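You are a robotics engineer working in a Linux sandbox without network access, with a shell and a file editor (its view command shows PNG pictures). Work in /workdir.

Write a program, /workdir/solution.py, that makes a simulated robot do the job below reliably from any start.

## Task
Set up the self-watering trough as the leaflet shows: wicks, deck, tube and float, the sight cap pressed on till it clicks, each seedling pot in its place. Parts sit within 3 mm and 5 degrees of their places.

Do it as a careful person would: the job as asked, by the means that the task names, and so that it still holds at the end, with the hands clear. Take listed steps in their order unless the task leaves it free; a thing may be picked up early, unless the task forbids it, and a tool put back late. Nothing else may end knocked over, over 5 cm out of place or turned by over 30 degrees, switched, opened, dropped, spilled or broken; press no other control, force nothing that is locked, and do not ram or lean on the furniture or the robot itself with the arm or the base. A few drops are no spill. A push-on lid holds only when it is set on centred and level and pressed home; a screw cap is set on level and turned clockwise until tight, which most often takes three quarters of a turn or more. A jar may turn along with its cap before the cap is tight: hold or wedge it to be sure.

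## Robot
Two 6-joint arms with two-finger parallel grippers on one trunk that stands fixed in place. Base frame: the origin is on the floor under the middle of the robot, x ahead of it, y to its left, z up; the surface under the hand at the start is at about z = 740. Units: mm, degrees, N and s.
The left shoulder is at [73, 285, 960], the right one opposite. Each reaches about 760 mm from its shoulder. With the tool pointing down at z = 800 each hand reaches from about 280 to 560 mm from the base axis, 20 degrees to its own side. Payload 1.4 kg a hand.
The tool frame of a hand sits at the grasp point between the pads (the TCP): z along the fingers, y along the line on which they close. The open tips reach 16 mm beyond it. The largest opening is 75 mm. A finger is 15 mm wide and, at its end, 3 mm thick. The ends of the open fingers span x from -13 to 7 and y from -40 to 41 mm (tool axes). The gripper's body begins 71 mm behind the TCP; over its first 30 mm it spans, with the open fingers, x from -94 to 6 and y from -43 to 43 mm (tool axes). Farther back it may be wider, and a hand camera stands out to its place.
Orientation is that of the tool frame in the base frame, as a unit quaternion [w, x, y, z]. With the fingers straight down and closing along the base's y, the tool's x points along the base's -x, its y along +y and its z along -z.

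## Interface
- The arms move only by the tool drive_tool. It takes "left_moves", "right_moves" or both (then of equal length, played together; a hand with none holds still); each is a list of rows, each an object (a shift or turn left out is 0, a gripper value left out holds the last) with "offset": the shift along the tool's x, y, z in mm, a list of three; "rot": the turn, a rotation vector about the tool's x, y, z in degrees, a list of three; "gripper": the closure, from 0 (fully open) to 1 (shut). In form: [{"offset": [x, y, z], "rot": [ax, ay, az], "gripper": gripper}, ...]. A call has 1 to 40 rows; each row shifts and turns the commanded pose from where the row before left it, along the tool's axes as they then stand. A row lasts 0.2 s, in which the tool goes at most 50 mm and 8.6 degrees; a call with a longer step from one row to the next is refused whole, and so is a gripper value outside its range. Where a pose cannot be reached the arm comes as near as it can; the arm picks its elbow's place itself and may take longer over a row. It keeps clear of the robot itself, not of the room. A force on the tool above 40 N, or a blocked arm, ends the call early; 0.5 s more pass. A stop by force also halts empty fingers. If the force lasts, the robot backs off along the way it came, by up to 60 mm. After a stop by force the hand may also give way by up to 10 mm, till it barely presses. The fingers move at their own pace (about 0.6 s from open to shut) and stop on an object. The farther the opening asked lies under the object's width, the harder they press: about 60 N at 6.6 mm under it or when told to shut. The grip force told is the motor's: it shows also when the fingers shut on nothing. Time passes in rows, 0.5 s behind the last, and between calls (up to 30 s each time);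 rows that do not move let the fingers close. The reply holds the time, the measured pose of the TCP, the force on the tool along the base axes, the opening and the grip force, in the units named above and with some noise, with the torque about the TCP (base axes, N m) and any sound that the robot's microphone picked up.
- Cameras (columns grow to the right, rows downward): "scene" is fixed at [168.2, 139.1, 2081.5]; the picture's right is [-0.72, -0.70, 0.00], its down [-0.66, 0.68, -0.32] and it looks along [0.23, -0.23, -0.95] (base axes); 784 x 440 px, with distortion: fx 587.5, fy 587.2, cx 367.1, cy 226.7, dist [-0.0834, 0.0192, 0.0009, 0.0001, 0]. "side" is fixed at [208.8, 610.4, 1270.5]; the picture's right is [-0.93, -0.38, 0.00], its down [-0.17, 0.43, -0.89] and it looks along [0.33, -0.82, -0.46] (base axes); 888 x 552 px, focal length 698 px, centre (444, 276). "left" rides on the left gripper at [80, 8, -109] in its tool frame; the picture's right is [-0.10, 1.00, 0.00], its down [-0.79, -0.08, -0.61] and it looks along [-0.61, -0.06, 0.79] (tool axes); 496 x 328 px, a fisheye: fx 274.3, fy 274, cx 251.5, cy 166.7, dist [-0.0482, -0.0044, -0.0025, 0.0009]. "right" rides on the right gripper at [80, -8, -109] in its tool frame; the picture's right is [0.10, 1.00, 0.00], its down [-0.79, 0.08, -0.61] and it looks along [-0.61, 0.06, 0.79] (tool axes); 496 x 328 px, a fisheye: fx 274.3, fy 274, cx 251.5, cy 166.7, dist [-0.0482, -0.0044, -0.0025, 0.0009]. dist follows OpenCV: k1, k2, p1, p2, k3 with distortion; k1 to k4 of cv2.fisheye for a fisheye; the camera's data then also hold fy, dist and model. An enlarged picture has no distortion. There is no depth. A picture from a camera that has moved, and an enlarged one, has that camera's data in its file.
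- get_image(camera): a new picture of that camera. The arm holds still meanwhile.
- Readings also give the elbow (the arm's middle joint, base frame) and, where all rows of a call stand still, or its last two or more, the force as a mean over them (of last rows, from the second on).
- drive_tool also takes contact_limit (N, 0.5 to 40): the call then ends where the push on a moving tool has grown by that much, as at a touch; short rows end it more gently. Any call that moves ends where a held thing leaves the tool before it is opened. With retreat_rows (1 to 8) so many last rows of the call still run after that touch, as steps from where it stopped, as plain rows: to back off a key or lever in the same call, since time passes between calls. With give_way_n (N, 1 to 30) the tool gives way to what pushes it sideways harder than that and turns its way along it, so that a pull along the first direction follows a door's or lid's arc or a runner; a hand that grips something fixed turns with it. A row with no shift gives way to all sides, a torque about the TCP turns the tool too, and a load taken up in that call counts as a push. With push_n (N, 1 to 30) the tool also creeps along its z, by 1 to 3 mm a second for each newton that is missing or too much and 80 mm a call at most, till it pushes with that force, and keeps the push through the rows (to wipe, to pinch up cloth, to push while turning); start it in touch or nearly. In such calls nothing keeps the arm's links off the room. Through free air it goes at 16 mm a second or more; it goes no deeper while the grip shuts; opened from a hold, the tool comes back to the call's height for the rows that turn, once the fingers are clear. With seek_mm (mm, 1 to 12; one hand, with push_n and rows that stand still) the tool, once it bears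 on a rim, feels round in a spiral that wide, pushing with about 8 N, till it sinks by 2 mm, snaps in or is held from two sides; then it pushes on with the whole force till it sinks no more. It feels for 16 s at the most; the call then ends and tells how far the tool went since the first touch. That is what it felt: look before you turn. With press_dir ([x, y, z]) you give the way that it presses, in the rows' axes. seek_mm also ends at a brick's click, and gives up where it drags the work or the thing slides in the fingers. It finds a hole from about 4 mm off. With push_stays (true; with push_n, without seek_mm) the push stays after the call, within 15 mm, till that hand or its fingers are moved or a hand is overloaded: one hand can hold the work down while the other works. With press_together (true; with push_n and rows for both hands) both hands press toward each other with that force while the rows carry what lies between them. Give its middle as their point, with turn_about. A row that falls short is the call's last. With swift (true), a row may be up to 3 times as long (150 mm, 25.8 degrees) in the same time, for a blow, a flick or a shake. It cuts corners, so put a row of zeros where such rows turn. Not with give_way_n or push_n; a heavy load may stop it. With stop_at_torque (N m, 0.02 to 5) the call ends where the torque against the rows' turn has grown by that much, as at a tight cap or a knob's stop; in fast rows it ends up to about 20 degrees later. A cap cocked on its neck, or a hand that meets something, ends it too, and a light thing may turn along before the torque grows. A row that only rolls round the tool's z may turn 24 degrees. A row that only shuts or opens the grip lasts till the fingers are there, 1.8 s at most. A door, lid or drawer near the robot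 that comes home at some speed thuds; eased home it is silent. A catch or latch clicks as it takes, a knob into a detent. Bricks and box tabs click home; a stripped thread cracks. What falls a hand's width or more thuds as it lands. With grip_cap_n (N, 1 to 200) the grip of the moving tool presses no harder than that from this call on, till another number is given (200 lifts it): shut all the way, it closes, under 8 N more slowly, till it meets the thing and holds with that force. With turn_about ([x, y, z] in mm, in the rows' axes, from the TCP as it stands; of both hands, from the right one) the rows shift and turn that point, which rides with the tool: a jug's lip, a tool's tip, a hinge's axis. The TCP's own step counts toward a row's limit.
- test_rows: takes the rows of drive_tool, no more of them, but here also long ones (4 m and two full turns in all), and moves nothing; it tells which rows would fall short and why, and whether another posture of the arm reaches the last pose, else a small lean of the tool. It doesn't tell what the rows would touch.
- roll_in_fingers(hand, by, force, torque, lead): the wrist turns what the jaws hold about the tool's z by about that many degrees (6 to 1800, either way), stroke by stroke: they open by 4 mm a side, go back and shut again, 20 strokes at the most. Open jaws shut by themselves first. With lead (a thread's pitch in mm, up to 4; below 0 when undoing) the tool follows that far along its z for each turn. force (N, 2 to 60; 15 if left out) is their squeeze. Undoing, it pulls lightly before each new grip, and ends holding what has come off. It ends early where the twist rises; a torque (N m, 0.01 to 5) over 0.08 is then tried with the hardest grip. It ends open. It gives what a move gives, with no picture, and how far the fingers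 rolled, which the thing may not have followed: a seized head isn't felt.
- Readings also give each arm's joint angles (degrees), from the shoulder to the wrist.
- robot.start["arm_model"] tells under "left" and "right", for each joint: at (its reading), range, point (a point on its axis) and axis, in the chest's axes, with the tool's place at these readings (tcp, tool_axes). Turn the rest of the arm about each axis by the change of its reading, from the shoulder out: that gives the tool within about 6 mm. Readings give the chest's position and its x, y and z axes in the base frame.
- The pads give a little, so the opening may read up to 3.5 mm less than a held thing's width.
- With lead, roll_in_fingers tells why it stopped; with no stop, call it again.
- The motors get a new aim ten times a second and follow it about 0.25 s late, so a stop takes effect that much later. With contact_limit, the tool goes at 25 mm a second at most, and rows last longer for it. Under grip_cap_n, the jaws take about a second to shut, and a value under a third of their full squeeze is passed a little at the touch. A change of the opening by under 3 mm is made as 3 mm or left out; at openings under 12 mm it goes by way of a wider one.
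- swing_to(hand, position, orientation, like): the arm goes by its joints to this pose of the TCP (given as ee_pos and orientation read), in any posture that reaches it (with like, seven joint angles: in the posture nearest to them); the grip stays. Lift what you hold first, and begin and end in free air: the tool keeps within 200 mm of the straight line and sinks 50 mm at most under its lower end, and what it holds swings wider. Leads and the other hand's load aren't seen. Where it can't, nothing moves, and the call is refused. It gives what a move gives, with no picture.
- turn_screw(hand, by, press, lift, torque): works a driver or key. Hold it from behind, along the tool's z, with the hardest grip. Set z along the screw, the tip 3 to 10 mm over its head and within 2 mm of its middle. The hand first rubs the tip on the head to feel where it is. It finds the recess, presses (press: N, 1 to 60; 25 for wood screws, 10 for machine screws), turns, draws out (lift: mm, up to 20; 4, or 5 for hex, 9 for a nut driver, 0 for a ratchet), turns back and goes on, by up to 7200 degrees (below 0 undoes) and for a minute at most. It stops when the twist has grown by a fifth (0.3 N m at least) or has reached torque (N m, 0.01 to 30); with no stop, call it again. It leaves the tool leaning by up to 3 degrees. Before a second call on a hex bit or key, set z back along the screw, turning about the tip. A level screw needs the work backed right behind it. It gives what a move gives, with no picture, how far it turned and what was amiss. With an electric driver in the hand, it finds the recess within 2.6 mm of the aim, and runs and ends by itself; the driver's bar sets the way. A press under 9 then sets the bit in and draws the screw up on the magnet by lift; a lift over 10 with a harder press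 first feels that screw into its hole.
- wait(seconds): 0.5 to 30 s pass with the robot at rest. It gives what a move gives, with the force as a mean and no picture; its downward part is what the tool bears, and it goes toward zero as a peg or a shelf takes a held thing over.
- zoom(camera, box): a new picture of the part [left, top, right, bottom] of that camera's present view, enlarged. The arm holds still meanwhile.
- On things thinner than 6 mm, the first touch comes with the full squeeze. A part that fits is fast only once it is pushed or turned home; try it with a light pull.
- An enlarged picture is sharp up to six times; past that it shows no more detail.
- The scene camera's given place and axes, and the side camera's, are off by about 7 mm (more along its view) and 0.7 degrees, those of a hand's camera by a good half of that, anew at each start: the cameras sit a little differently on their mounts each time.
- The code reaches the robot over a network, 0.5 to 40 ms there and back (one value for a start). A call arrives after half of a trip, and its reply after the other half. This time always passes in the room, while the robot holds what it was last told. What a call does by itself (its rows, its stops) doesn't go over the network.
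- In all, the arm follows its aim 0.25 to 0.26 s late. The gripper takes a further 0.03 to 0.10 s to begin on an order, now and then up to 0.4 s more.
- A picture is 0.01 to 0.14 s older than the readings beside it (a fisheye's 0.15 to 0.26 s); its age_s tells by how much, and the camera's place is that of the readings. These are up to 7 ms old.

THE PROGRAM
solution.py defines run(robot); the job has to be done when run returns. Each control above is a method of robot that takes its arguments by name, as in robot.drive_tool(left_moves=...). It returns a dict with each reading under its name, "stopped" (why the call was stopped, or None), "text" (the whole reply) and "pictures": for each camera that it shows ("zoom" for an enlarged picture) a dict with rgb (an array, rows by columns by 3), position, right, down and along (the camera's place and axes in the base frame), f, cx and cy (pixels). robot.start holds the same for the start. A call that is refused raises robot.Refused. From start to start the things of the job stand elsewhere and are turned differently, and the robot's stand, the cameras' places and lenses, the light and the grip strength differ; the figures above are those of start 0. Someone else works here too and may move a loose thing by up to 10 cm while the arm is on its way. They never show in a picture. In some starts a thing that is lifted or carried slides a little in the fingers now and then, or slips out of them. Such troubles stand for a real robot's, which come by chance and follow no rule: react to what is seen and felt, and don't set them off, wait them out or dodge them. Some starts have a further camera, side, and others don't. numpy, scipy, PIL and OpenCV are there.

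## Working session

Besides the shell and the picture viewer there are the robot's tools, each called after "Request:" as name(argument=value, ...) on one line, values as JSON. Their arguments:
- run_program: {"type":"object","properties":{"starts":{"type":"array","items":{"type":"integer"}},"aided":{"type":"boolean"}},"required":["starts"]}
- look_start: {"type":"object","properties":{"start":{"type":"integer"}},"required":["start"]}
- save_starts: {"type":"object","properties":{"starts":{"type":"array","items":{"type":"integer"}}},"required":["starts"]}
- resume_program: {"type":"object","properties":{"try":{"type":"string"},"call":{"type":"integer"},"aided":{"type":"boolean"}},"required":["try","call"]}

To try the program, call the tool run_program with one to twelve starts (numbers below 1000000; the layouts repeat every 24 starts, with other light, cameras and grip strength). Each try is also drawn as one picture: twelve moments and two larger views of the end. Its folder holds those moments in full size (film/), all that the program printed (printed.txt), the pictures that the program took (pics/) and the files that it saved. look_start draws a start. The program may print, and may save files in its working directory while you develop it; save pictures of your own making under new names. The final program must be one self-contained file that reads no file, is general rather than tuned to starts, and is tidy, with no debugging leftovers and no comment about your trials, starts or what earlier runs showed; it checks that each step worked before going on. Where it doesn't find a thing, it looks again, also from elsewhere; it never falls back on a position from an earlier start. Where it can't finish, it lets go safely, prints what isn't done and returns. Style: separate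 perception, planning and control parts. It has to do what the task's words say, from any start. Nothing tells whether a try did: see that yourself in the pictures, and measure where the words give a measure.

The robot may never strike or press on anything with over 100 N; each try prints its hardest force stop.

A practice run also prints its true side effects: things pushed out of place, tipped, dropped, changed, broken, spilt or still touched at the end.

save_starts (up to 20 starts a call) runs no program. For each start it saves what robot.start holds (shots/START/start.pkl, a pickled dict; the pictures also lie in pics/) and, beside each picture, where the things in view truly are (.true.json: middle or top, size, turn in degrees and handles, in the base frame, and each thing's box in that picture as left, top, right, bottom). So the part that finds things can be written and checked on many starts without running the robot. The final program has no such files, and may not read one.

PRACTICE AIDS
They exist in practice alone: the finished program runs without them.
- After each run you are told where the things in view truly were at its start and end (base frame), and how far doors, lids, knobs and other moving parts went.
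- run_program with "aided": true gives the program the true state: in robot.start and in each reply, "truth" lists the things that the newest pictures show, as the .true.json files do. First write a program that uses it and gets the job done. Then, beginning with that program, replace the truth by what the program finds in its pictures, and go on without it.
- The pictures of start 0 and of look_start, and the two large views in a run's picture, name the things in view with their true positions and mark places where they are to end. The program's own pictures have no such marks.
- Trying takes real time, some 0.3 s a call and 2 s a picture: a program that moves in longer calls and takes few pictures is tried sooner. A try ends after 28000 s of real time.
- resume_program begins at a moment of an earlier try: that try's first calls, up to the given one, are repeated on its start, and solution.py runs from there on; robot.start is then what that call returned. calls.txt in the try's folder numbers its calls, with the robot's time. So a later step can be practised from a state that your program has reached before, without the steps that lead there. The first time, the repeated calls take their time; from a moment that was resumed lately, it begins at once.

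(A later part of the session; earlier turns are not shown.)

```bash
cd /workdir && cat src/e_survey.py src/e_teyes.py
```

```text
# ======================================================================================
# Perception: finding things on the table
# ======================================================================================

PIXEL = 1.2                                   # mm on the table for a pixel of the plan view
CORNER, EXTENT = np.array([100.0, 820.0]), np.array([860.0, 1640.0])     # its nearest left corner, and its size


def plan_view(views):
    """Joins pictures from one place into the view of a camera there that looks straight down."""
    eye = views[0].told[:3, 3]
    f, size = (eye[2] - TABLE) / PIXEL, tuple((EXTENT / PIXEL).astype(int))
    centre = (eye[:2] - CORNER) * (1, -1) / PIXEL
    axes = np.diag([1.0, -1.0, -1.0])
    total, weight = np.zeros((*size[::-1], 3), np.float32), np.full((*size[::-1], 1), 1e-9, np.float32)
    for view in views:
        lens = np.array([[view.f, 0, view.centre[0]], [0, view.f, view.centre[1]], [0, 0, 1]])
        H = lens @ view.told[:3, :3].T @ axes @ np.array([[1, 0, -centre[0]], [0, 1, -centre[1]], [0, 0, f]])
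        inside = cv2.distanceTransform(np.pad(np.ones(view.size[::-1] - 2, np.uint8), 1), cv2.DIST_L1, 3)
        image, inside = (cv2.warpPerspective(a.astype(np.float32), H, size, flags=cv2.INTER_LINEAR | cv2.WARP_INVERSE_MAP)
                         for a in (view.rgb, inside))
        shared = (inside > 2) & (weight[..., 0] > 4)
        if shared.sum() > 500:
            image *= (total[shared] / weight[shared]).mean(0) / image[shared].mean(0)
        total += image * inside[..., None] ** 2
        weight += inside[..., None] ** 2
    rgb = np.clip(total / weight, 0, 255).astype(np.uint8)
    return View(dict(rgb=rgb, f=f, cx=centre[0] + 0.5, cy=centre[1] + 0.5, position=eye, right=axes[0], down=axes[1], along=axes[2]))


def disc(radius):
    return cv2.getStructuringElement(cv2.MORPH_ELLIPSE, (2 * int(radius / PIXEL) + 1,) * 2)


def main_patch(mask):
    """The largest connected patch of a plan view's mask in front of the robot."""
    count, labels = cv2.connectedComponents(mask.astype(np.uint8), connectivity=4)
    middle = labels[len(labels) // 6:-len(labels) // 6, int(230 / PIXEL):int(600 / PIXEL)]
    return labels == 1 + np.bincount(middle.ravel(), minlength=count + 2)[1:].argmax()


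def lookup(image, pixels):
    x, y = np.moveaxis(np.rint(pixels).astype(int), -1, 0)
    return image[np.clip(y, 0, image.shape[0] - 1), np.clip(x, 0, image.shape[1] - 1)]


def resting_poses(kind, lying):
    """The ways that a part can rest on the table over the origin."""
    if not kind.round:
        turns = {LEAFLET: (224, 320), BLOCK: (0, 180)}.get(kind, (0, 360))
        return frame(about(2, np.arange(*turns, 4)), TABLE * UP)
    if not lying:
        return frame(None, TABLE * UP)[None]
    turns = about(2, np.arange(0, 180 if kind.reversible else 360, 6)) @ about(1, 90)
    return frame(turns, (TABLE + kind.radius) * UP - turns[..., 2] * kind.height / 2)


def sweep(view, eye, shape, poses, spots, plausible, blur):
    """Scores a shape's edges for every pose moved to every spot; gives the best (score, pose) of each neighbourhood.

    `plausible` gives, for a pose, the spots that are worth scoring and a head start for each. `eye` is the camera's pose.
    """
    found, back = [], inv(eye)
    for pose in poses:
        worth, bonus = plausible(pose, spots)
        cells = (worth[:, :2] // 160) @ (100, 1)
        for cell in np.unique(cells):
            here = worth[cells == cell]
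            middle = here.mean(0)
            T = back @ shifted(pose, middle)
            samples = Samples(view, shape, T, ())
            if len(samples) < 8:
                continue
            some = np.linspace(0, len(samples) - 1, min(len(samples), 70)).astype(int)
            pixels = view.project(apply(T, samples.points[some]) + ((here - middle) @ eye[:3, :3])[:, None])
            scores = saturate(view.response(pixels, samples.normals[some], samples.cues[some], blur)).mean(1)
            scores += bonus[cells == cell]
            for _ in range(4):
                best = scores.argmax()
                found.append((scores[best], shifted(pose, here[best])))
                scores[np.linalg.norm(here - here[best], axis=1) < 15] = -1
    return sorted(found, key=lambda item: -item[0])


def opened(mask, radius):
    return cv2.morphologyEx(mask.astype(np.uint8), cv2.MORPH_OPEN, disc(radius)) > 0


class Survey:
    """Finds parts in a plan view, one after the other; what is left over is clutter."""

    def __init__(self, view, eye):
        self.view, self.eye = view, eye
        gx, gy = view.slopes(1.2)
        self.plain = opened((np.sqrt((gx ** 2 + gy ** 2).mean(2)) < 0.085) & (view.rgb.max(2) > 0), 5)
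        self.bare = main_patch(self.plain)
        self.unexplained = ~self.bare & (view.rgb.max(2) > 0)
        self.shaded = np.zeros(self.bare.shape, bool)
        self.known = []

    def pixels(self, points):
        return self.view.project(apply(inv(self.eye), points))

    def silhouette(self, kind, pose, margin):
        mask = np.zeros(self.bare.shape, np.uint8)
        cv2.fillConvexPoly(mask, cv2.convexHull(np.rint(self.pixels(apply(pose, kind.corners()))).astype(np.int32)), 1)
        return cv2.dilate(mask, disc(margin)) > 0

    def explain(self, kind, pose):
        self.known.append((kind.shape, inv(self.eye) @ pose, 0.5))
        self.unexplained &= ~self.silhouette(kind, pose, 4)
        self.shaded |= self.silhouette(kind, pose, 22)

    def overlook(self, points, radius):
        """Leaves out what lies behind a thick line through the points, such as an arm."""
        mask = np.zeros(self.bare.shape, np.uint8)
        width = 2 * radius * self.view.f / apply(inv(self.eye), points)[:, 2].min()
        cv2.polylines(mask, [np.rint(self.pixels(points)).astype(np.int32)], False, 1, int(width))
        self.unexplained &= mask == 0

    def _plausible(self, kind, mask, pose, spots):
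        """A part lies where the mask is, with mostly free table round it."""
        def share(points):
            return lookup(mask, self.pixels(points + spots[:, None])).mean(1)
        if kind.round:
            inside = apply(pose, np.outer((0.1, 0.3, 0.6, 0.9), UP * kind.steps[0][1]))
            outside, least, most = ring_points(kind.radius + 35, 0, n=12) + inside.mean(0), 0.2 if kind is CAP else 0.4, 0.55
        else:
            x, y, a, b, _ = kind.slabs[0]
            rim = np.array([(i, j, 0) for i in (-1, -0.5, 0, 0.5, 1) for j in (-1, 1)] + [(-1, 0, 0), (1, 0, 0)])
            inside, outside = (apply(pose, rim * (a, b, 0) + np.sign(rim) * margin + (x, y, 0)) for margin in (-3, 25))
            least, most = 0.65, 0.75
            spots = spots[share(inside[4:6]) > 0]
        spots = spots[share(inside) > least]
        spots = spots[share(outside) < most]
        return spots, (0.1 if kind.round else 0.4) * (share(inside) - share(outside))

    def fit(self, kind, pose, covariance):
        return fit_shape(self.view, kind.far_shape, inv(self.eye) @ pose, covariance, self.known)

    def candidates(self, kind, poses, near, within):
        """Fits of the part's shape within some distance of a point."""
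        mask = opened(self.unexplained, 2) if kind.round else self.unexplained
        step, tries = (1.5, 6) if kind is CAP else (2.0, 2) if kind.round else (5.0, 3)
        spots = np.stack(np.meshgrid(np.arange(170, 860, step), np.arange(-760, 760, step), 0.0), -1).reshape(-1, 3)
        spots = spots[np.linalg.norm(spots[:, :2] - near[:2], axis=1) < within]
        small = opened(mask & ~opened(mask, kind.radius + 25), 2) if kind.round else mask
        spots = spots[lookup(cv2.dilate(small.astype(np.uint8), disc(9)), self.pixels(spots + TABLE * UP)) > 0]
        rough = sweep(self.view, self.eye, kind.far_shape, poses, spots,
                      lambda *a: self._plausible(kind, mask, *a), 1.5 if kind.round else 3)
        tried, fits = np.zeros((0, 2, 3)), []
        for _, pose in rough:
            marks = apply(pose, [UP * kind.height / 2, kind.corners()[0]])
            apart = np.linalg.norm(tried - marks, axis=2)
            if (apart[:, 0] < 25).sum() < tries and (apart[:, 1] > 10).all():
                tried = np.vstack([tried, marks[None]])
                fits.append(self.fit(kind, pose, level_variances(pose, (step, step, 8), (0.6, 0.6, 4))))
                if len(fits) == tries * (8 if kind.round else 3):
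                    break
        fits = sorted((f for f in fits if f and f.seen > 0.4), key=lambda f: -f.score)
        for pose in [kind.turned_round(self.eye @ f.pose) for f in fits[:2] if kind.two_ended]:
            fits.append(self.fit(kind, pose, level_variances(pose, (6, 6, 4) if kind.round else 2, (0.6, 0.6, 3))))
        return [f for f in fits if f]


class Clutter:
    """The things that the survey left unexplained, as heaps that are the higher the wider they are."""

    CELL = 6.0

    def __init__(self, survey):
        self.origin = np.array([CORNER[0], CORNER[1] - EXTENT[1], TABLE])
        spots = self.origin + self.CELL * np.moveaxis(np.indices((*(EXTENT / self.CELL).astype(int), 1)), 0, -1)[:, :, 0]
        pixels = survey.pixels(spots)
        free = main_patch(survey.plain | survey.shaded)
        self.table = lookup(free, pixels)
        front = np.median(ndimage.binary_erosion(self.table, iterations=2).argmax(0)) + 2
        heaps = lookup(opened(~free & survey.unexplained, 6), pixels)
        heaps[:int(front)] = self.table[:int(front)] = False
        self.front = self.origin[0] + self.CELL * front
        heaps[-1] = True
        height = np.where(heaps, np.minimum(80 + 1.5 * self.CELL * ndimage.distance_transform_edt(heaps), 300), -1)
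        self.field = self.CELL * ndimage.distance_transform_edt(self.CELL * np.arange(60) > height[..., None]).astype(np.float32)

    def _cells(self, points):
        return np.clip(np.rint((points - self.origin) / self.CELL).astype(int), 0, np.array(self.field.shape) - 1)

    def distance(self, points):
        return self.field[tuple(self._cells(points).T)]

    def on_table(self, points):
        return self.table[tuple(np.moveaxis(self._cells(points), -1, 0)[:2])]


class Thing(Node):
    """One part. Its state is "lost", "loose", "held" or "seated"."""

    def __init__(self, belief, kind):
        super().__init__(belief, None, np.eye(4), variances(1, 1))
        self.kind, self.state = kind, "lost"
        self.refuted = []          # places where it seemed to be from afar, but wasn't
        self.sighted = self.rechecked = False

    @property
    def middle(self):
        return apply(self.pose, self.kind.shape.centre)

    @property
    def lying(self):
        return self.pose[2, 2] < 0.7

    def rest(self, pose, shift, turn):
        """Sets the part down on the table, to within `shift` mm and `turn` degrees."""
        lean = 2.0 if self.kind is FLOAT or pose[2, 2] < 0.7 else 0.25
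        self.put(None, pose, level_variances(pose, (shift, shift, 0.4 + lean / 2), (lean, lean, turn)))
        self.state = "loose"

    def grip(self, tool, grasp):
        """Hands the part over to a tool whose pads have centred and squared it."""
        T = inv(tool.pose) @ self.pose
        pads = frame(None, Grasp.PAD)
        width, centre = grasp.pose[:3, 1], apply(grasp.pose, Grasp.PAD)
        across = T[:3, :3] @ width
        if self.kind.round and abs(width[2]) < 0.5:
            square = turn_onto(T[:3, 2], T[:3, 2] * (1, 0, 1))
        else:
            square = turn_onto(across, (0, np.sign(across[1]), 0))
        T = pads @ frame(square) @ inv(pads) @ T
        self.state = "held"
        self.put(tool, shifted(T, -apply(T, centre) * (0, 1, 0)), variances(0.25, 0.4))
        self.doubt(self.shake() / 4)

    def seat(self, seat):
        self.put(seat.guide, seat.local, variances((0.8, 0.8, 0.6), 0.7 if self.kind.round else 0.3))
        self.state = "seated"

    def shake(self):
        """How the part may have moved unnoticed, as the covariance of its twist."""
        if self.state == "held":
            A = adjoint(inv(self.local) @ frame(None, Grasp.PAD))
            return A @ variances((2, 0.3, 2), (1, 4, 1)) @ A.T
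        if self.state == "seated":
            return variances((0.7, 0.7, 1.5), 1.2 if self.kind.round else 0.5)
        lean = 1.0 if self.kind is FLOAT or self.lying else 0.1
        return level_variances(self.pose, (2.5, 2.5, 0.1), (lean, lean, 4 if self.kind.round else 1))

    def refute(self):
        if not self.sighted:
            self.refuted.append(self.middle)
        self.state, self.sighted = "lost", False

    def in_full_view(self, camera, view):
        X = apply(inv(camera.pose) @ self.pose, self.kind.corners())
        return bool(view.holds(view.project(X)).all() and (X[:, 2] > 20).all())


class Bench:
    """All that is known of the things on the table."""

    SURE = {TROUGH: 0.3, LEAFLET: 0.35, BLOCK: 0.4, DECK: 0.45, CAP: 0.2, TUBE: 0.36, WICK: 0.42, FLOAT: 0.36}

    def __init__(self):
        self.belief = Belief()
        kinds = [TROUGH, LEAFLET, DECK, BLOCK, FLOAT, *POTS.values(), TUBE, WICK, WICK, WICK, CAP]
        self.things = [Thing(self.belief, kind) for kind in kinds]
        self.trough, self.leaflet, self.deck, self.block, self.float, *pots, self.tube = self.things[:9]
        self.pots, self.wicks, self.cap = dict(zip(POTS, pots)), self.things[9:12], self.things[12]
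        self.clutter = None

    def standing(self, without=()):
        return [t for t in self.things if t.state in ("loose", "seated") and t not in without]

    def survey(self, viewer, view, arms):
        """Brings all things up to date from a plan view; `arms` are the joints' places of the arms in it."""
        survey = Survey(view, viewer.pose)
        for points in arms:
            survey.overlook(points, 70)
        for thing in self.standing():
            if thing.state == "loose" and not self._confirm(survey, viewer, thing):
                thing.state = "lost"
        for thing in self.things:
            if thing.state == "lost":
                self._search(survey, viewer, thing)
            if thing.state in ("loose", "seated") and (thing.state == "loose" or self.trough.state == "loose"):
                survey.explain(thing.kind, thing.pose)
        return survey

    def _confirm(self, survey, viewer, thing):
        """Whether the thing still is where it was."""
        thing.doubt(level_variances(thing.pose, (1, 1, 0), (0, 0, 0.5)))
        T, covariance = self.belief.expect(viewer, thing)
        screens = [(t.kind.shape, inv(viewer.pose) @ t.pose, 1.0) for t in self.standing([thing])]
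        fit = fit_shape(survey.view, thing.kind.far_shape, T, covariance + variances(1, 0.5), screens)
        return bool(fit) and (fit.score > 0.85 * self.SURE.get(thing.kind, 0.27) or fit.seen < 0.25)

    def _search(self, survey, viewer, thing):
        kind, least = thing.kind, self.SURE.get(thing.kind, 0.27)
        if kind is not TROUGH and self.trough.state == "lost":
            return
        near, within = (np.array([500.0, 0, 0]), 900) if kind is TROUGH else (self.trough.middle, 620)
        if kind is LEAFLET:
            near, within = near + (290, 0, 0), 300
        attempts = [lambda: self._in_block(survey)] if kind is FLOAT and self.block.state == "loose" else []
        for lying in ((True, False) if kind is CAP else (False, True) if kind.round else (False,)):
            attempts.append(lambda lying=lying: survey.candidates(kind, resting_poses(kind, lying), near, within))
        for attempt in attempts:
            poses = [(fit.score - 0.1 * (np.linalg.norm((survey.eye @ fit.pose)[:2, 3] - near[:2]) / 620) ** 2, fit)
                     for fit in attempt() if fit and fit.score > least
                     and all(np.linalg.norm(apply(survey.eye @ fit.pose, kind.shape.centre) - p) > 25 for p in thing.refuted)]
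            if poses:
                return self._adopt(survey, viewer, thing, max(poses, key=lambda p: p[0])[1])

    def _in_block(self, survey):
        """Fits of the float in the block's holes."""
        poses = [self.block.pose @ frame(None, (x, 0, 5)) for x in (-43, 43)]
        return [fit_shape(survey.view, FLOAT.shape, inv(survey.eye) @ pose, variances((2, 2, 1), (2, 2, 0.1)),
                          [(BLOCK.shape, inv(survey.eye) @ self.block.pose, -3)]) for pose in poses]

    def _adopt(self, survey, viewer, thing, fit):
        pose, kind = survey.eye @ fit.pose, thing.kind
        if kind.round and pose[2, 2] < 0.7:
            pose = frame(turn_onto(pose[:3, 2], pose[:3, 2] * (1, 1, 0)) @ pose[:3, :3], (*pose[:2, 3], TABLE + kind.radius))
        else:
            in_block = kind is FLOAT and self.block.state == "loose" and np.linalg.norm(pose[:2, 3] - self.block.middle[:2]) < 55
            pose = flat_pose(*pose[:2, 3], TABLE + 5 * in_block, heading(pose[:3, 0]))
        thing.rest(pose, 30, 10)
        self.belief.update(viewer, thing, fit.blurred(variances((0.7, 0.7, 3), (3, 3, 0.7))))
        survey.eye = viewer.pose


# ======================================================================================
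# Perception: asking the cameras
# ======================================================================================

class Eyes:
    """Takes pictures and brings the bench up to date from them."""

    def __init__(self, robot, bench, hands):
        self.bench, self.belief, self.hands = bench, bench.belief, hands
        self.scene = Camera(robot, "scene", Belief())
        self.overhead = self.last_survey = None

    def survey(self):
        """Looks over the whole table with the scene camera, in tiles that are fine enough for the small parts."""
        n = int(np.clip(np.ceil((self.scene.pose[2, 3] - TABLE) / self.scene.lens["f"] / 1.3), 2, 4))
        tile = self.scene.size / n
        view = plan_view([self.scene.zoom(tile * corner - tile / 30, tile * corner + tile * 31 / 30)
                          for corner in itertools.product(range(n), repeat=2)])
        self.overhead = self.overhead or Node(self.belief, None, view.told, variances((7, 7, 12), 0.7))
        self.last_survey = self.bench.survey(self.overhead, view, [hand.outline() for hand in self.hands])
        self.map_clutter()

    def map_clutter(self):
        self.last_survey.eye = self.overhead.pose
        self.bench.clutter = Clutter(self.last_survey)

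    def find_fingers(self, hand):
        """Measures where the hand's camera sits from the outline of the empty fingers."""
        view = hand.camera.look_at(apply(hand.pose, [(0, 0, 12), (-10, 0, -40)]), hand.gap / 2 + 14)
        fit = fit_shape(view, finger_outline(hand.gap), *self.belief.expect(hand.camera, hand.tool))
        if fit and fit.found > 0.6:
            self.belief.update(hand.camera, hand.tool, fit)
        return bool(fit) and fit.found > 0.6

    def picture(self, hand, things, margin):
        """A picture that shows the things whole."""
        return hand.camera.look_at(np.vstack([apply(t.pose, t.kind.corners()) for t in things]), margin)

    def screens(self, hand, thing):
        """What may hide the thing from the hand's camera."""
        back, others = inv(hand.camera.pose), [t for t in self.bench.things if t.state != "lost" and t is not thing]
        doubt = [0.6 + 2 * np.sqrt(np.trace(self.belief.expect(thing, t)[1][:3, :3]) / 3) for t in others]
        return [(hand_shape(round(hand.gap * 2) / 2), back @ hand.pose, 0.8)] + [
            (t.kind.screen, back @ t.pose, min(grow, 3)) for t, grow in zip(others, doubt)
            if np.linalg.norm(t.middle - thing.middle) < 220 + t.kind.radius]

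    def measure(self, hand, view, thing):
        """Fits the thing in a picture. True: found; False: it isn't there; None: too little of it is in sight."""
        screens = self.screens(hand, thing)
        T, covariance = self.belief.expect(hand.camera, thing)
        samples = Samples(view, thing.kind.shape, T, screens)
        if len(samples) < 14:
            return None
        for shaken in (thing.shake(), 12 * thing.shake()):
            fit = fit_shape(view, thing.kind.shape, T, 1.5 * covariance + shaken, screens)
            if fit and fit.count >= 14 and fit.found >= thing.kind.evidence:
                fit.blurred(variances(0.08, 0.08))
                if fit.surprise(T, covariance) > 20:
                    thing.doubt(shaken)
                self.belief.update(hand.camera, thing, fit)
                return True
        return False

    def check_ends(self, hand, view, thing):
        """Turns the thing's estimate round if the picture shows it the other way round."""
        screens, back = self.screens(hand, thing), inv(hand.camera.pose)
        covariance = 1.5 * self.belief.expect(hand.camera, thing)[1] + thing.shake()
        poses = thing.pose, thing.kind.turned_round(thing.pose)
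        fits = [fit_shape(view, thing.kind.shape, back @ pose, covariance, screens) for pose in poses]
        if fits[1] and fits[1].score > (fits[0].score if fits[0] else 0) + 0.03:
            thing.rest(poses[1], 6, 3)
```

```bash
cd /workdir && cat src/f_plan.py
```

```text
# ======================================================================================
# Planning: free space, the hops of a part to its seat, and the arm's ways
# ======================================================================================

FAR = 25.0          # clearances count up to this
HOP_COST = 3.0
FULL_GAP = 75.0


class Room:
    """The obstacles: the table, the known things and the clutter of unknown ones."""

    def __init__(self, things, clutter):
        self.prisms = [p for t in things if t.kind is not LEAFLET for p in t.kind.prisms(t.pose)]
        self.wedges = [hull(apply(t.pose, t.kind.corners())) for t in things if t.kind is LEAFLET]
        self.clutter = clutter

    def distance(self, points, table=True):
        flat = points.reshape(-1, 3)
        d = np.minimum(flat[:, 2] - TABLE if table else np.inf, self.clutter.distance(flat))
        for planes in self.wedges:
            d = np.minimum(d, (flat @ planes[:, :3].T + planes[:, 3]).max(1))
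        low = np.flatnonzero(flat[:, 2] < max([p[-1] for p in self.prisms], default=0) + 2 * FAR)
        x, y, z = flat[low].T.copy()
        for px, py, yaw, a, b, r, top in self.prisms:
            c, s = direction(yaw)[:2]
            k = np.flatnonzero((np.abs(x - px) < a * abs(c) + b * abs(s) + r + 2 * FAR)
                               & (np.abs(y - py) < a * abs(s) + b * abs(c) + r + 2 * FAR) & (z < top + 2 * FAR))
            dx, dy = x[k] - px, y[k] - py
            u, v, up = np.abs(dx * c + dy * s) - a, np.abs(dy * c - dx * s) - b, z[k] - top
            side = np.hypot(np.maximum(u, 0), np.maximum(v, 0)) + np.minimum(np.maximum(u, v), 0) - r
            apart = np.hypot(np.maximum(side, 0), np.maximum(up, 0)) + np.minimum(np.maximum(side, up), 0)
            d[low[k]] = np.minimum(d[low[k]], apart)
        return d.reshape(points.shape[:-1])

    def clearance(self, poses, balls, table=True):
        """How far the balls, carried by each of the poses, keep from everything."""
        points = balls[:, :3] @ poses[..., :3, :3].swapaxes(-1, -2) + poses[..., None, :3, 3]
        return np.minimum((self.distance(points, table) - balls[:, 3]).min(-1), FAR)

    def arm_clearance(self, arm, q, balls):
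        """The same for a hand at these joint angles, with the wrist's motor that stands out ahead of it."""
        poses, points, axes = arm.chain(q)
        motor = self.distance(points[..., 4, :] - 66 * axes[..., 4, :]) - 52
        return np.minimum(self.clearance(poses, balls), motor)


class Site:
    """Where a part is taken or left: its pose, how high it must rise from there, and the fingers' play round it."""

    def __init__(self, pose, rise=30.0, play=6.0, penalty=0.0, seat=None):
        self.pose, self.rise, self.play, self.penalty, self.seat = pose, rise, play, penalty, seat

    def spins(self, kind):
        """The part's poses that look alike here."""
        if not kind.round:
            return self.pose[None]
        if self.pose[2, 2] > 0.7:
            return self.pose @ frame(about(2, np.arange(0, 360, 10) - heading(self.pose[:3, 0])))
        return self.pose @ frame(about(2, heading(self.pose[2, :2]) + np.arange(0, 360, 12)))


class Seat:
    """A part's place in the thing that guides it there.

    `gates` are the heights over that place at which the part's foot meets an opening, each with the
    miss that the opening forgives; `drops` are the heights at which it may be let go, each with a penalty.
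    """

    def __init__(self, guide, x, z, gates, rise, play, drops):
        self.guide, self.local, self.gates = guide, frame(None, (x, 0, z)), gates
        self.rise, self.play, self.drops = rise, play, drops

    @property
    def pose(self):
        return self.guide.pose @ self.local

    def sites(self):
        return [Site(shifted(self.pose, drop * UP), self.rise - drop, self.play, penalty, self) for drop, penalty in self.drops]

    def outline(self, thing):
        """Points round the held part and the opening that it is about to enter."""
        mouth = apply(self.pose, ring_points(thing.kind.radius + 12, self.gates[0][0] - 8, n=8))
        return np.vstack([apply(thing.pose, thing.kind.corners())] + [mouth] * thing.kind.round)

    def miss(self, thing):
        """How far the part's foot is off to the side; a lean counts a little, too."""
        T = inv(self.pose) @ thing.pose
        feet = apply(T, [(0, 0, 0)] if thing.kind.round else [(-100, 0, 0), (100, 0, 0)]) - (
            0 if thing.kind.round else np.array([(-100, 0, 0), (100, 0, 0)]))
        return max(np.hypot(*feet.T[:2]).max(), 20 * np.hypot(*T[:2, 2]))

    def height(self, thing):
        return (inv(self.pose) @ thing.pose)[2, 3]


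class Hop:
    """One pick and place: the hand, its grasp, the two sites and the tool's poses there."""

    def __init__(self, hand, grasp, source, target, take, leave):
        self.hand, self.grasp, self.source, self.target, self.take, self.leave = hand, grasp, source, target, take, leave


def opening(grasp, site):
    return min(grasp.width + 2 * site.play, FULL_GAP)


def hold_costs(room, arm, poses, gap, rise):
    """How awkward each of the tool poses is, from 0 to infinity (blocked or out of reach)."""
    cost = np.full(poses.shape[:-2], np.inf)
    q, slack = arm.solve(poses)
    slack = np.minimum(slack, arm.solve(shifted(poses, np.multiply.outer(rise, UP)))[1])
    roll = np.arcsin(np.clip(poses[..., 2, 1], -1, 1)) / DEG
    ok = (slack > 2.5) & (poses[..., 2, 2] < -0.3) & (np.abs(roll) < 30)
    if ok.any():
        clear = room.arm_clearance(arm, q[ok], hand_balls(gap))
        awkward = (np.maximum(9 - clear, 0) / 3.5) ** 2 + (np.maximum(9 - slack[ok], 0) / 4) ** 2 + (roll[ok] / 15) ** 2
        awkward += 8 * np.maximum(1.5 - clear, 0) + (q[ok][:, 4] / 45) ** 2 + (q[ok][:, 5] / 130) ** 2
        cost[ok] = np.where(clear > -3, awkward, np.inf)
    return cost


def site_costs(room, options, kind, sites):
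    """For each site and each option (hand, grasp): the least cost of holding the part there, and the tool's pose for it."""
    costs, poses = np.full((len(sites), len(options)), np.inf), np.zeros((len(sites), len(options), 4, 4))
    spins = [site.spins(kind) for site in sites]
    for key in {(len(s), site.play) for s, site in zip(spins, sites)}:
        group = [i for i, site in enumerate(sites) if (len(spins[i]), site.play) == key]
        parts, rise = np.array([spins[i] for i in group]), np.array([[sites[i].rise] for i in group])
        for k, (hand, grasp) in enumerate(options):
            tools = parts @ grasp.pose
            cost = hold_costs(room, hand.arm, tools, opening(grasp, sites[group[0]]), rise)
            best = np.arange(len(group)), cost.argmin(1)
            costs[group, k], poses[group, k] = cost[best] + grasp.penalty / 2, tools[best]
    return costs + np.array([site.penalty for site in sites]).reshape(-1, 1), poses


def resting_sites(room, kind, lying, nearest):
    """Free places on the table, not nearer to the robot than x = `nearest`, where a part can wait."""
    spots = np.array([(x, y, TABLE) for x in np.arange(nearest, 620, 25) for y in range(-600, 601, 25)], float)
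    spots = spots[room.clutter.on_table(spots[:, None] + ring_points(35, 0, n=8)).all(1)]
    turns = [np.eye(3)] if kind.round else about(2, np.arange(0, 360, 15))
    if lying:
        turns = about(2, np.arange(0, 360, 30)) @ about(1, 90)
    sites = []
    for R in turns:
        poses = frame(R, spots + lying * (UP * kind.radius - R[:, 2] * kind.height / 2))
        footprint = apply(frame(R), kind.corners()) + poses[:, None, :3, 3]
        clear = room.clearance(poses, kind.balls(), table=False) * room.clutter.on_table(footprint).all(1)
        chosen = []
        for i in np.argsort(-clear, kind="stable"):
            if clear[i] > (20 if kind.round else 10) and all(np.abs(spots[i] - spots[j]).max() > (70 if lying else 45) for j in chosen):
                chosen.append(i)
        sites += [Site(poses[i], penalty=((FAR - clear[i]) / 12) ** 2) for i in chosen]
    return sites


def sources_of(thing):
    """The thing's site; one that lies, and whose ends are alike, counts both ways round."""
    poses = [thing.pose] + [thing.kind.turned_round(thing.pose)] * int(thing.kind.reversible and thing.lying)
    return [Site(pose, play=play, penalty=(7 - play) / 3) for pose in poses for play in (7.0, 4.0)]


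def best_route(room, options, kind, sources, targets, stops=()):
    """The cheapest hops from a source to a target, by way of up to three of the stops: (cost, hops)."""
    sites = [*sources, *stops, *targets]
    costs, poses = site_costs(room, options, kind, sites)
    total = np.r_[np.zeros(len(sources)), np.full(len(sites) - len(sources), np.inf)]
    routes, best = [[] for _ in sites], (np.inf, [])
    for _ in range(4 if stops else 1):
        taking = total[:, None] + costs
        taking[len(sites) - len(targets):] = np.inf
        origin = taking.argmin(0)
        leaving = taking.min(0) + costs + HOP_COST
        total, option = leaving.min(1), leaving.argmin(1)
        routes = [routes[origin[k]] + [Hop(*options[k], sites[origin[k]], sites[i], poses[origin[k], k], poses[i, k])]
                  for i, k in enumerate(option)]
        end = len(sites) - len(targets) + total[-len(targets):].argmin()
        if total[end] < best[0]:
            best = total[end], routes[end]
    return best


def climb(arm, q, level, pull):
    """Joint angles on a straight way up to a height, drawn back by `pull` or as far as the arm's reach needs."""
    pose = arm.pose(q)
    inward = unit((arm.base - pose[:3, 3]) * (1, 1, 0))
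    for back in range(pull, pull + 160, 10):
        shift = max(level - pose[2, 3], 0) * UP + back * inward
        path, slack = arm.solve(shifted(pose, np.outer(np.linspace(0, 1, 2 + int(np.linalg.norm(shift) / 20)), shift)))
        if slack.min() > min(slack[0], 3) - 0.5:
            return path
    return q[None]


def find_way(room, arm, start, goal, balls):
    """Joint angles from start to goal: the lowest way that keeps clear, or else the one that keeps clearest."""
    ways = []
    for level, pull in ((0, 0), (860, 0), (900, 0), (940, 0), (980, 0), (940, 60), (1000, 60), (1050, 140)):
        up, down = climb(arm, start, level, pull), climb(arm, goal, level, pull)[::-1]
        across = np.linspace(up[-1], down[0], 2 + int(np.abs(up[-1] - down[0]).max() / 3))
        path = np.vstack([up, across, down])
        clear, tips = room.arm_clearance(arm, path, balls), arm.pose(path)[:, :3, 3]
        along = np.r_[0, np.cumsum(np.linalg.norm(np.diff(tips, axis=0), axis=1))]
        wanted = np.minimum(FAR - 1, np.minimum(clear[0] + 0.2 * along, clear[-1] + 0.2 * (along[-1] - along)) - 2)
        ways.append((min((clear - wanted).min(), 0), path))
    return max(ways, key=lambda way: way[0])[1]


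def hover_pose(room, arm, pose, rise, balls):
    """A pose above a grasp from which the hand's camera sees the part: a tilted hand also stands back."""
    back = -pose[:3, 2] * (1, 1, 0) * (pose[2, 0] < 0)
    poses = shifted(pose, np.array([up * UP + share * rise * back for up in (rise, rise + 25, 30) for share in (0.9, 0.5, 0)]))
    q, slack = arm.solve(poses)
    worth = np.minimum(room.arm_clearance(arm, q, balls), 12) - 100 * (slack < 1) - 0.5 * np.arange(len(poses))
    return poses[worth.argmax()]


def viewpoint(room, arm, point, distance):
    """A tool pose from which the hand's camera sees the point from about this distance, as steeply as it can."""
    azimuth = heading(point - arm.base)
    R = np.array([tool_rotation(azimuth, tilt) for tilt in range(0, 60, 5) for _ in range(3)])
    sight = R @ unit((-0.45, 0, 1)) * distance * np.resize((1, 1.2, 1.45), (len(R), 1))
    poses = frame(R, point - sight - R @ (80, 0, -109))
    q, slack = arm.solve(poses)
    good = np.flatnonzero((slack > 3) & (room.arm_clearance(arm, q, hand_balls(FULL_GAP)) >= FAR))
    return poses[good[0]] if len(good) else None


class Planner:
    """Decides what to move next so that a part gets to its seat."""

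    GOOD = 2 * HOP_COST + 2

    def __init__(self, bench, hands):
        self.bench, self.hands = bench, hands

    def room(self, *without):
        return Room(self.bench.standing(without), self.bench.clutter)

    def options(self, kind):
        return list(itertools.product(self.hands, kind.grasps))

    def stops(self, room, thing):
        nearest = self.bench.clutter.front + 45
        lying = resting_sites(room, thing.kind, True, nearest) if thing.lying else []
        return lying + (resting_sites(room, thing.kind, False, nearest) if thing.kind is not FLOAT or thing.lying else [])

    def route(self, thing, targets, *without, direct=False):
        room, options = self.room(thing, *without), self.options(thing.kind)
        cost, hops = best_route(room, options, thing.kind, sources_of(thing), targets)
        if cost > self.GOOD and not direct:
            cost, hops = best_route(room, options, thing.kind, sources_of(thing), targets, self.stops(room, thing))
        return cost, hops

    def next_hop(self, things, targets):
        """Which of the things (or what is in its way) to move, and how: (thing, hop), or None."""
        thing = min(things, key=lambda t: self.route(t, targets, direct=True)[0]) if len(things) > 1 else things[0]
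        cost, hops = self.route(thing, targets)
        if cost > self.GOOD + HOP_COST:
            movable = [t for t in self.bench.standing([thing]) if t.state == "loose" and t.kind.grasps and t.kind is not FLOAT]
            free_cost, free_hops = self.route(thing, targets, *movable)
            blockers = [t for t in movable if self._margin([t], free_hops) < 6]
            if blockers and free_cost + 1.5 * HOP_COST * len(blockers) < cost:
                cost_away, blocker, away = min((self._clearing(t, thing, free_hops) for t in blockers), key=lambda r: r[0])
                if free_cost + cost_away < cost:
                    return blocker, away[0]
        return (thing, hops[0]) if hops else None

    def placing(self, thing, hand, sites):
        """The best of the sites for a part as it sits in the hand, and the tool's pose there; None if there is none."""
        grasp = Grasp(np.eye(3), 0, hand.gap, 0)
        grasp.pose = inv(thing.local)
        costs, poses = site_costs(self.room(), [(hand, grasp)], thing.kind, sites)
        return (sites[costs.argmin()], poses[costs.argmin(), 0]) if np.isfinite(costs).any() else None

    def _margin(self, things, hops):
        """How far the hands keep from the things at the ends of the hops."""
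        room = Room(things, self.bench.clutter)
        return min([room.clearance(pose, hand_balls(opening(hop.grasp, site)), table=False)
                    for hop in hops for pose, site in ((hop.take, hop.source), (hop.leave, hop.target))], default=FAR)

    def _clearing(self, blocker, thing, hops):
        """The cheapest way to set a blocker aside: (cost, blocker, hops)."""
        room = self.room(blocker)
        busy = np.vstack([apply(pose, [(0, 0, 0), (85, 0, -116), (-50, 0, -76)]) for hop in hops for pose in (hop.take, hop.leave)]
                         + [apply(self.bench.trough.pose, [(x, 0, 0) for x in (-100, 0, 100)])])
        sites = resting_sites(room, blocker.kind, blocker.lying, self.bench.clutter.front + 45)
        for site in sites:
            apart = np.linalg.norm((busy - site.pose[:3, 3])[:, :2], axis=1).min()
            site.penalty += (max(170 - apart, 0) / 40) ** 2 + (np.linalg.norm(site.pose[:3, 3] - blocker.middle) / 300) ** 2
        cost, away = best_route(room, self.options(blocker.kind), blocker.kind, sources_of(blocker), sites) if sites else (np.inf, [])
        return cost, blocker, away
```

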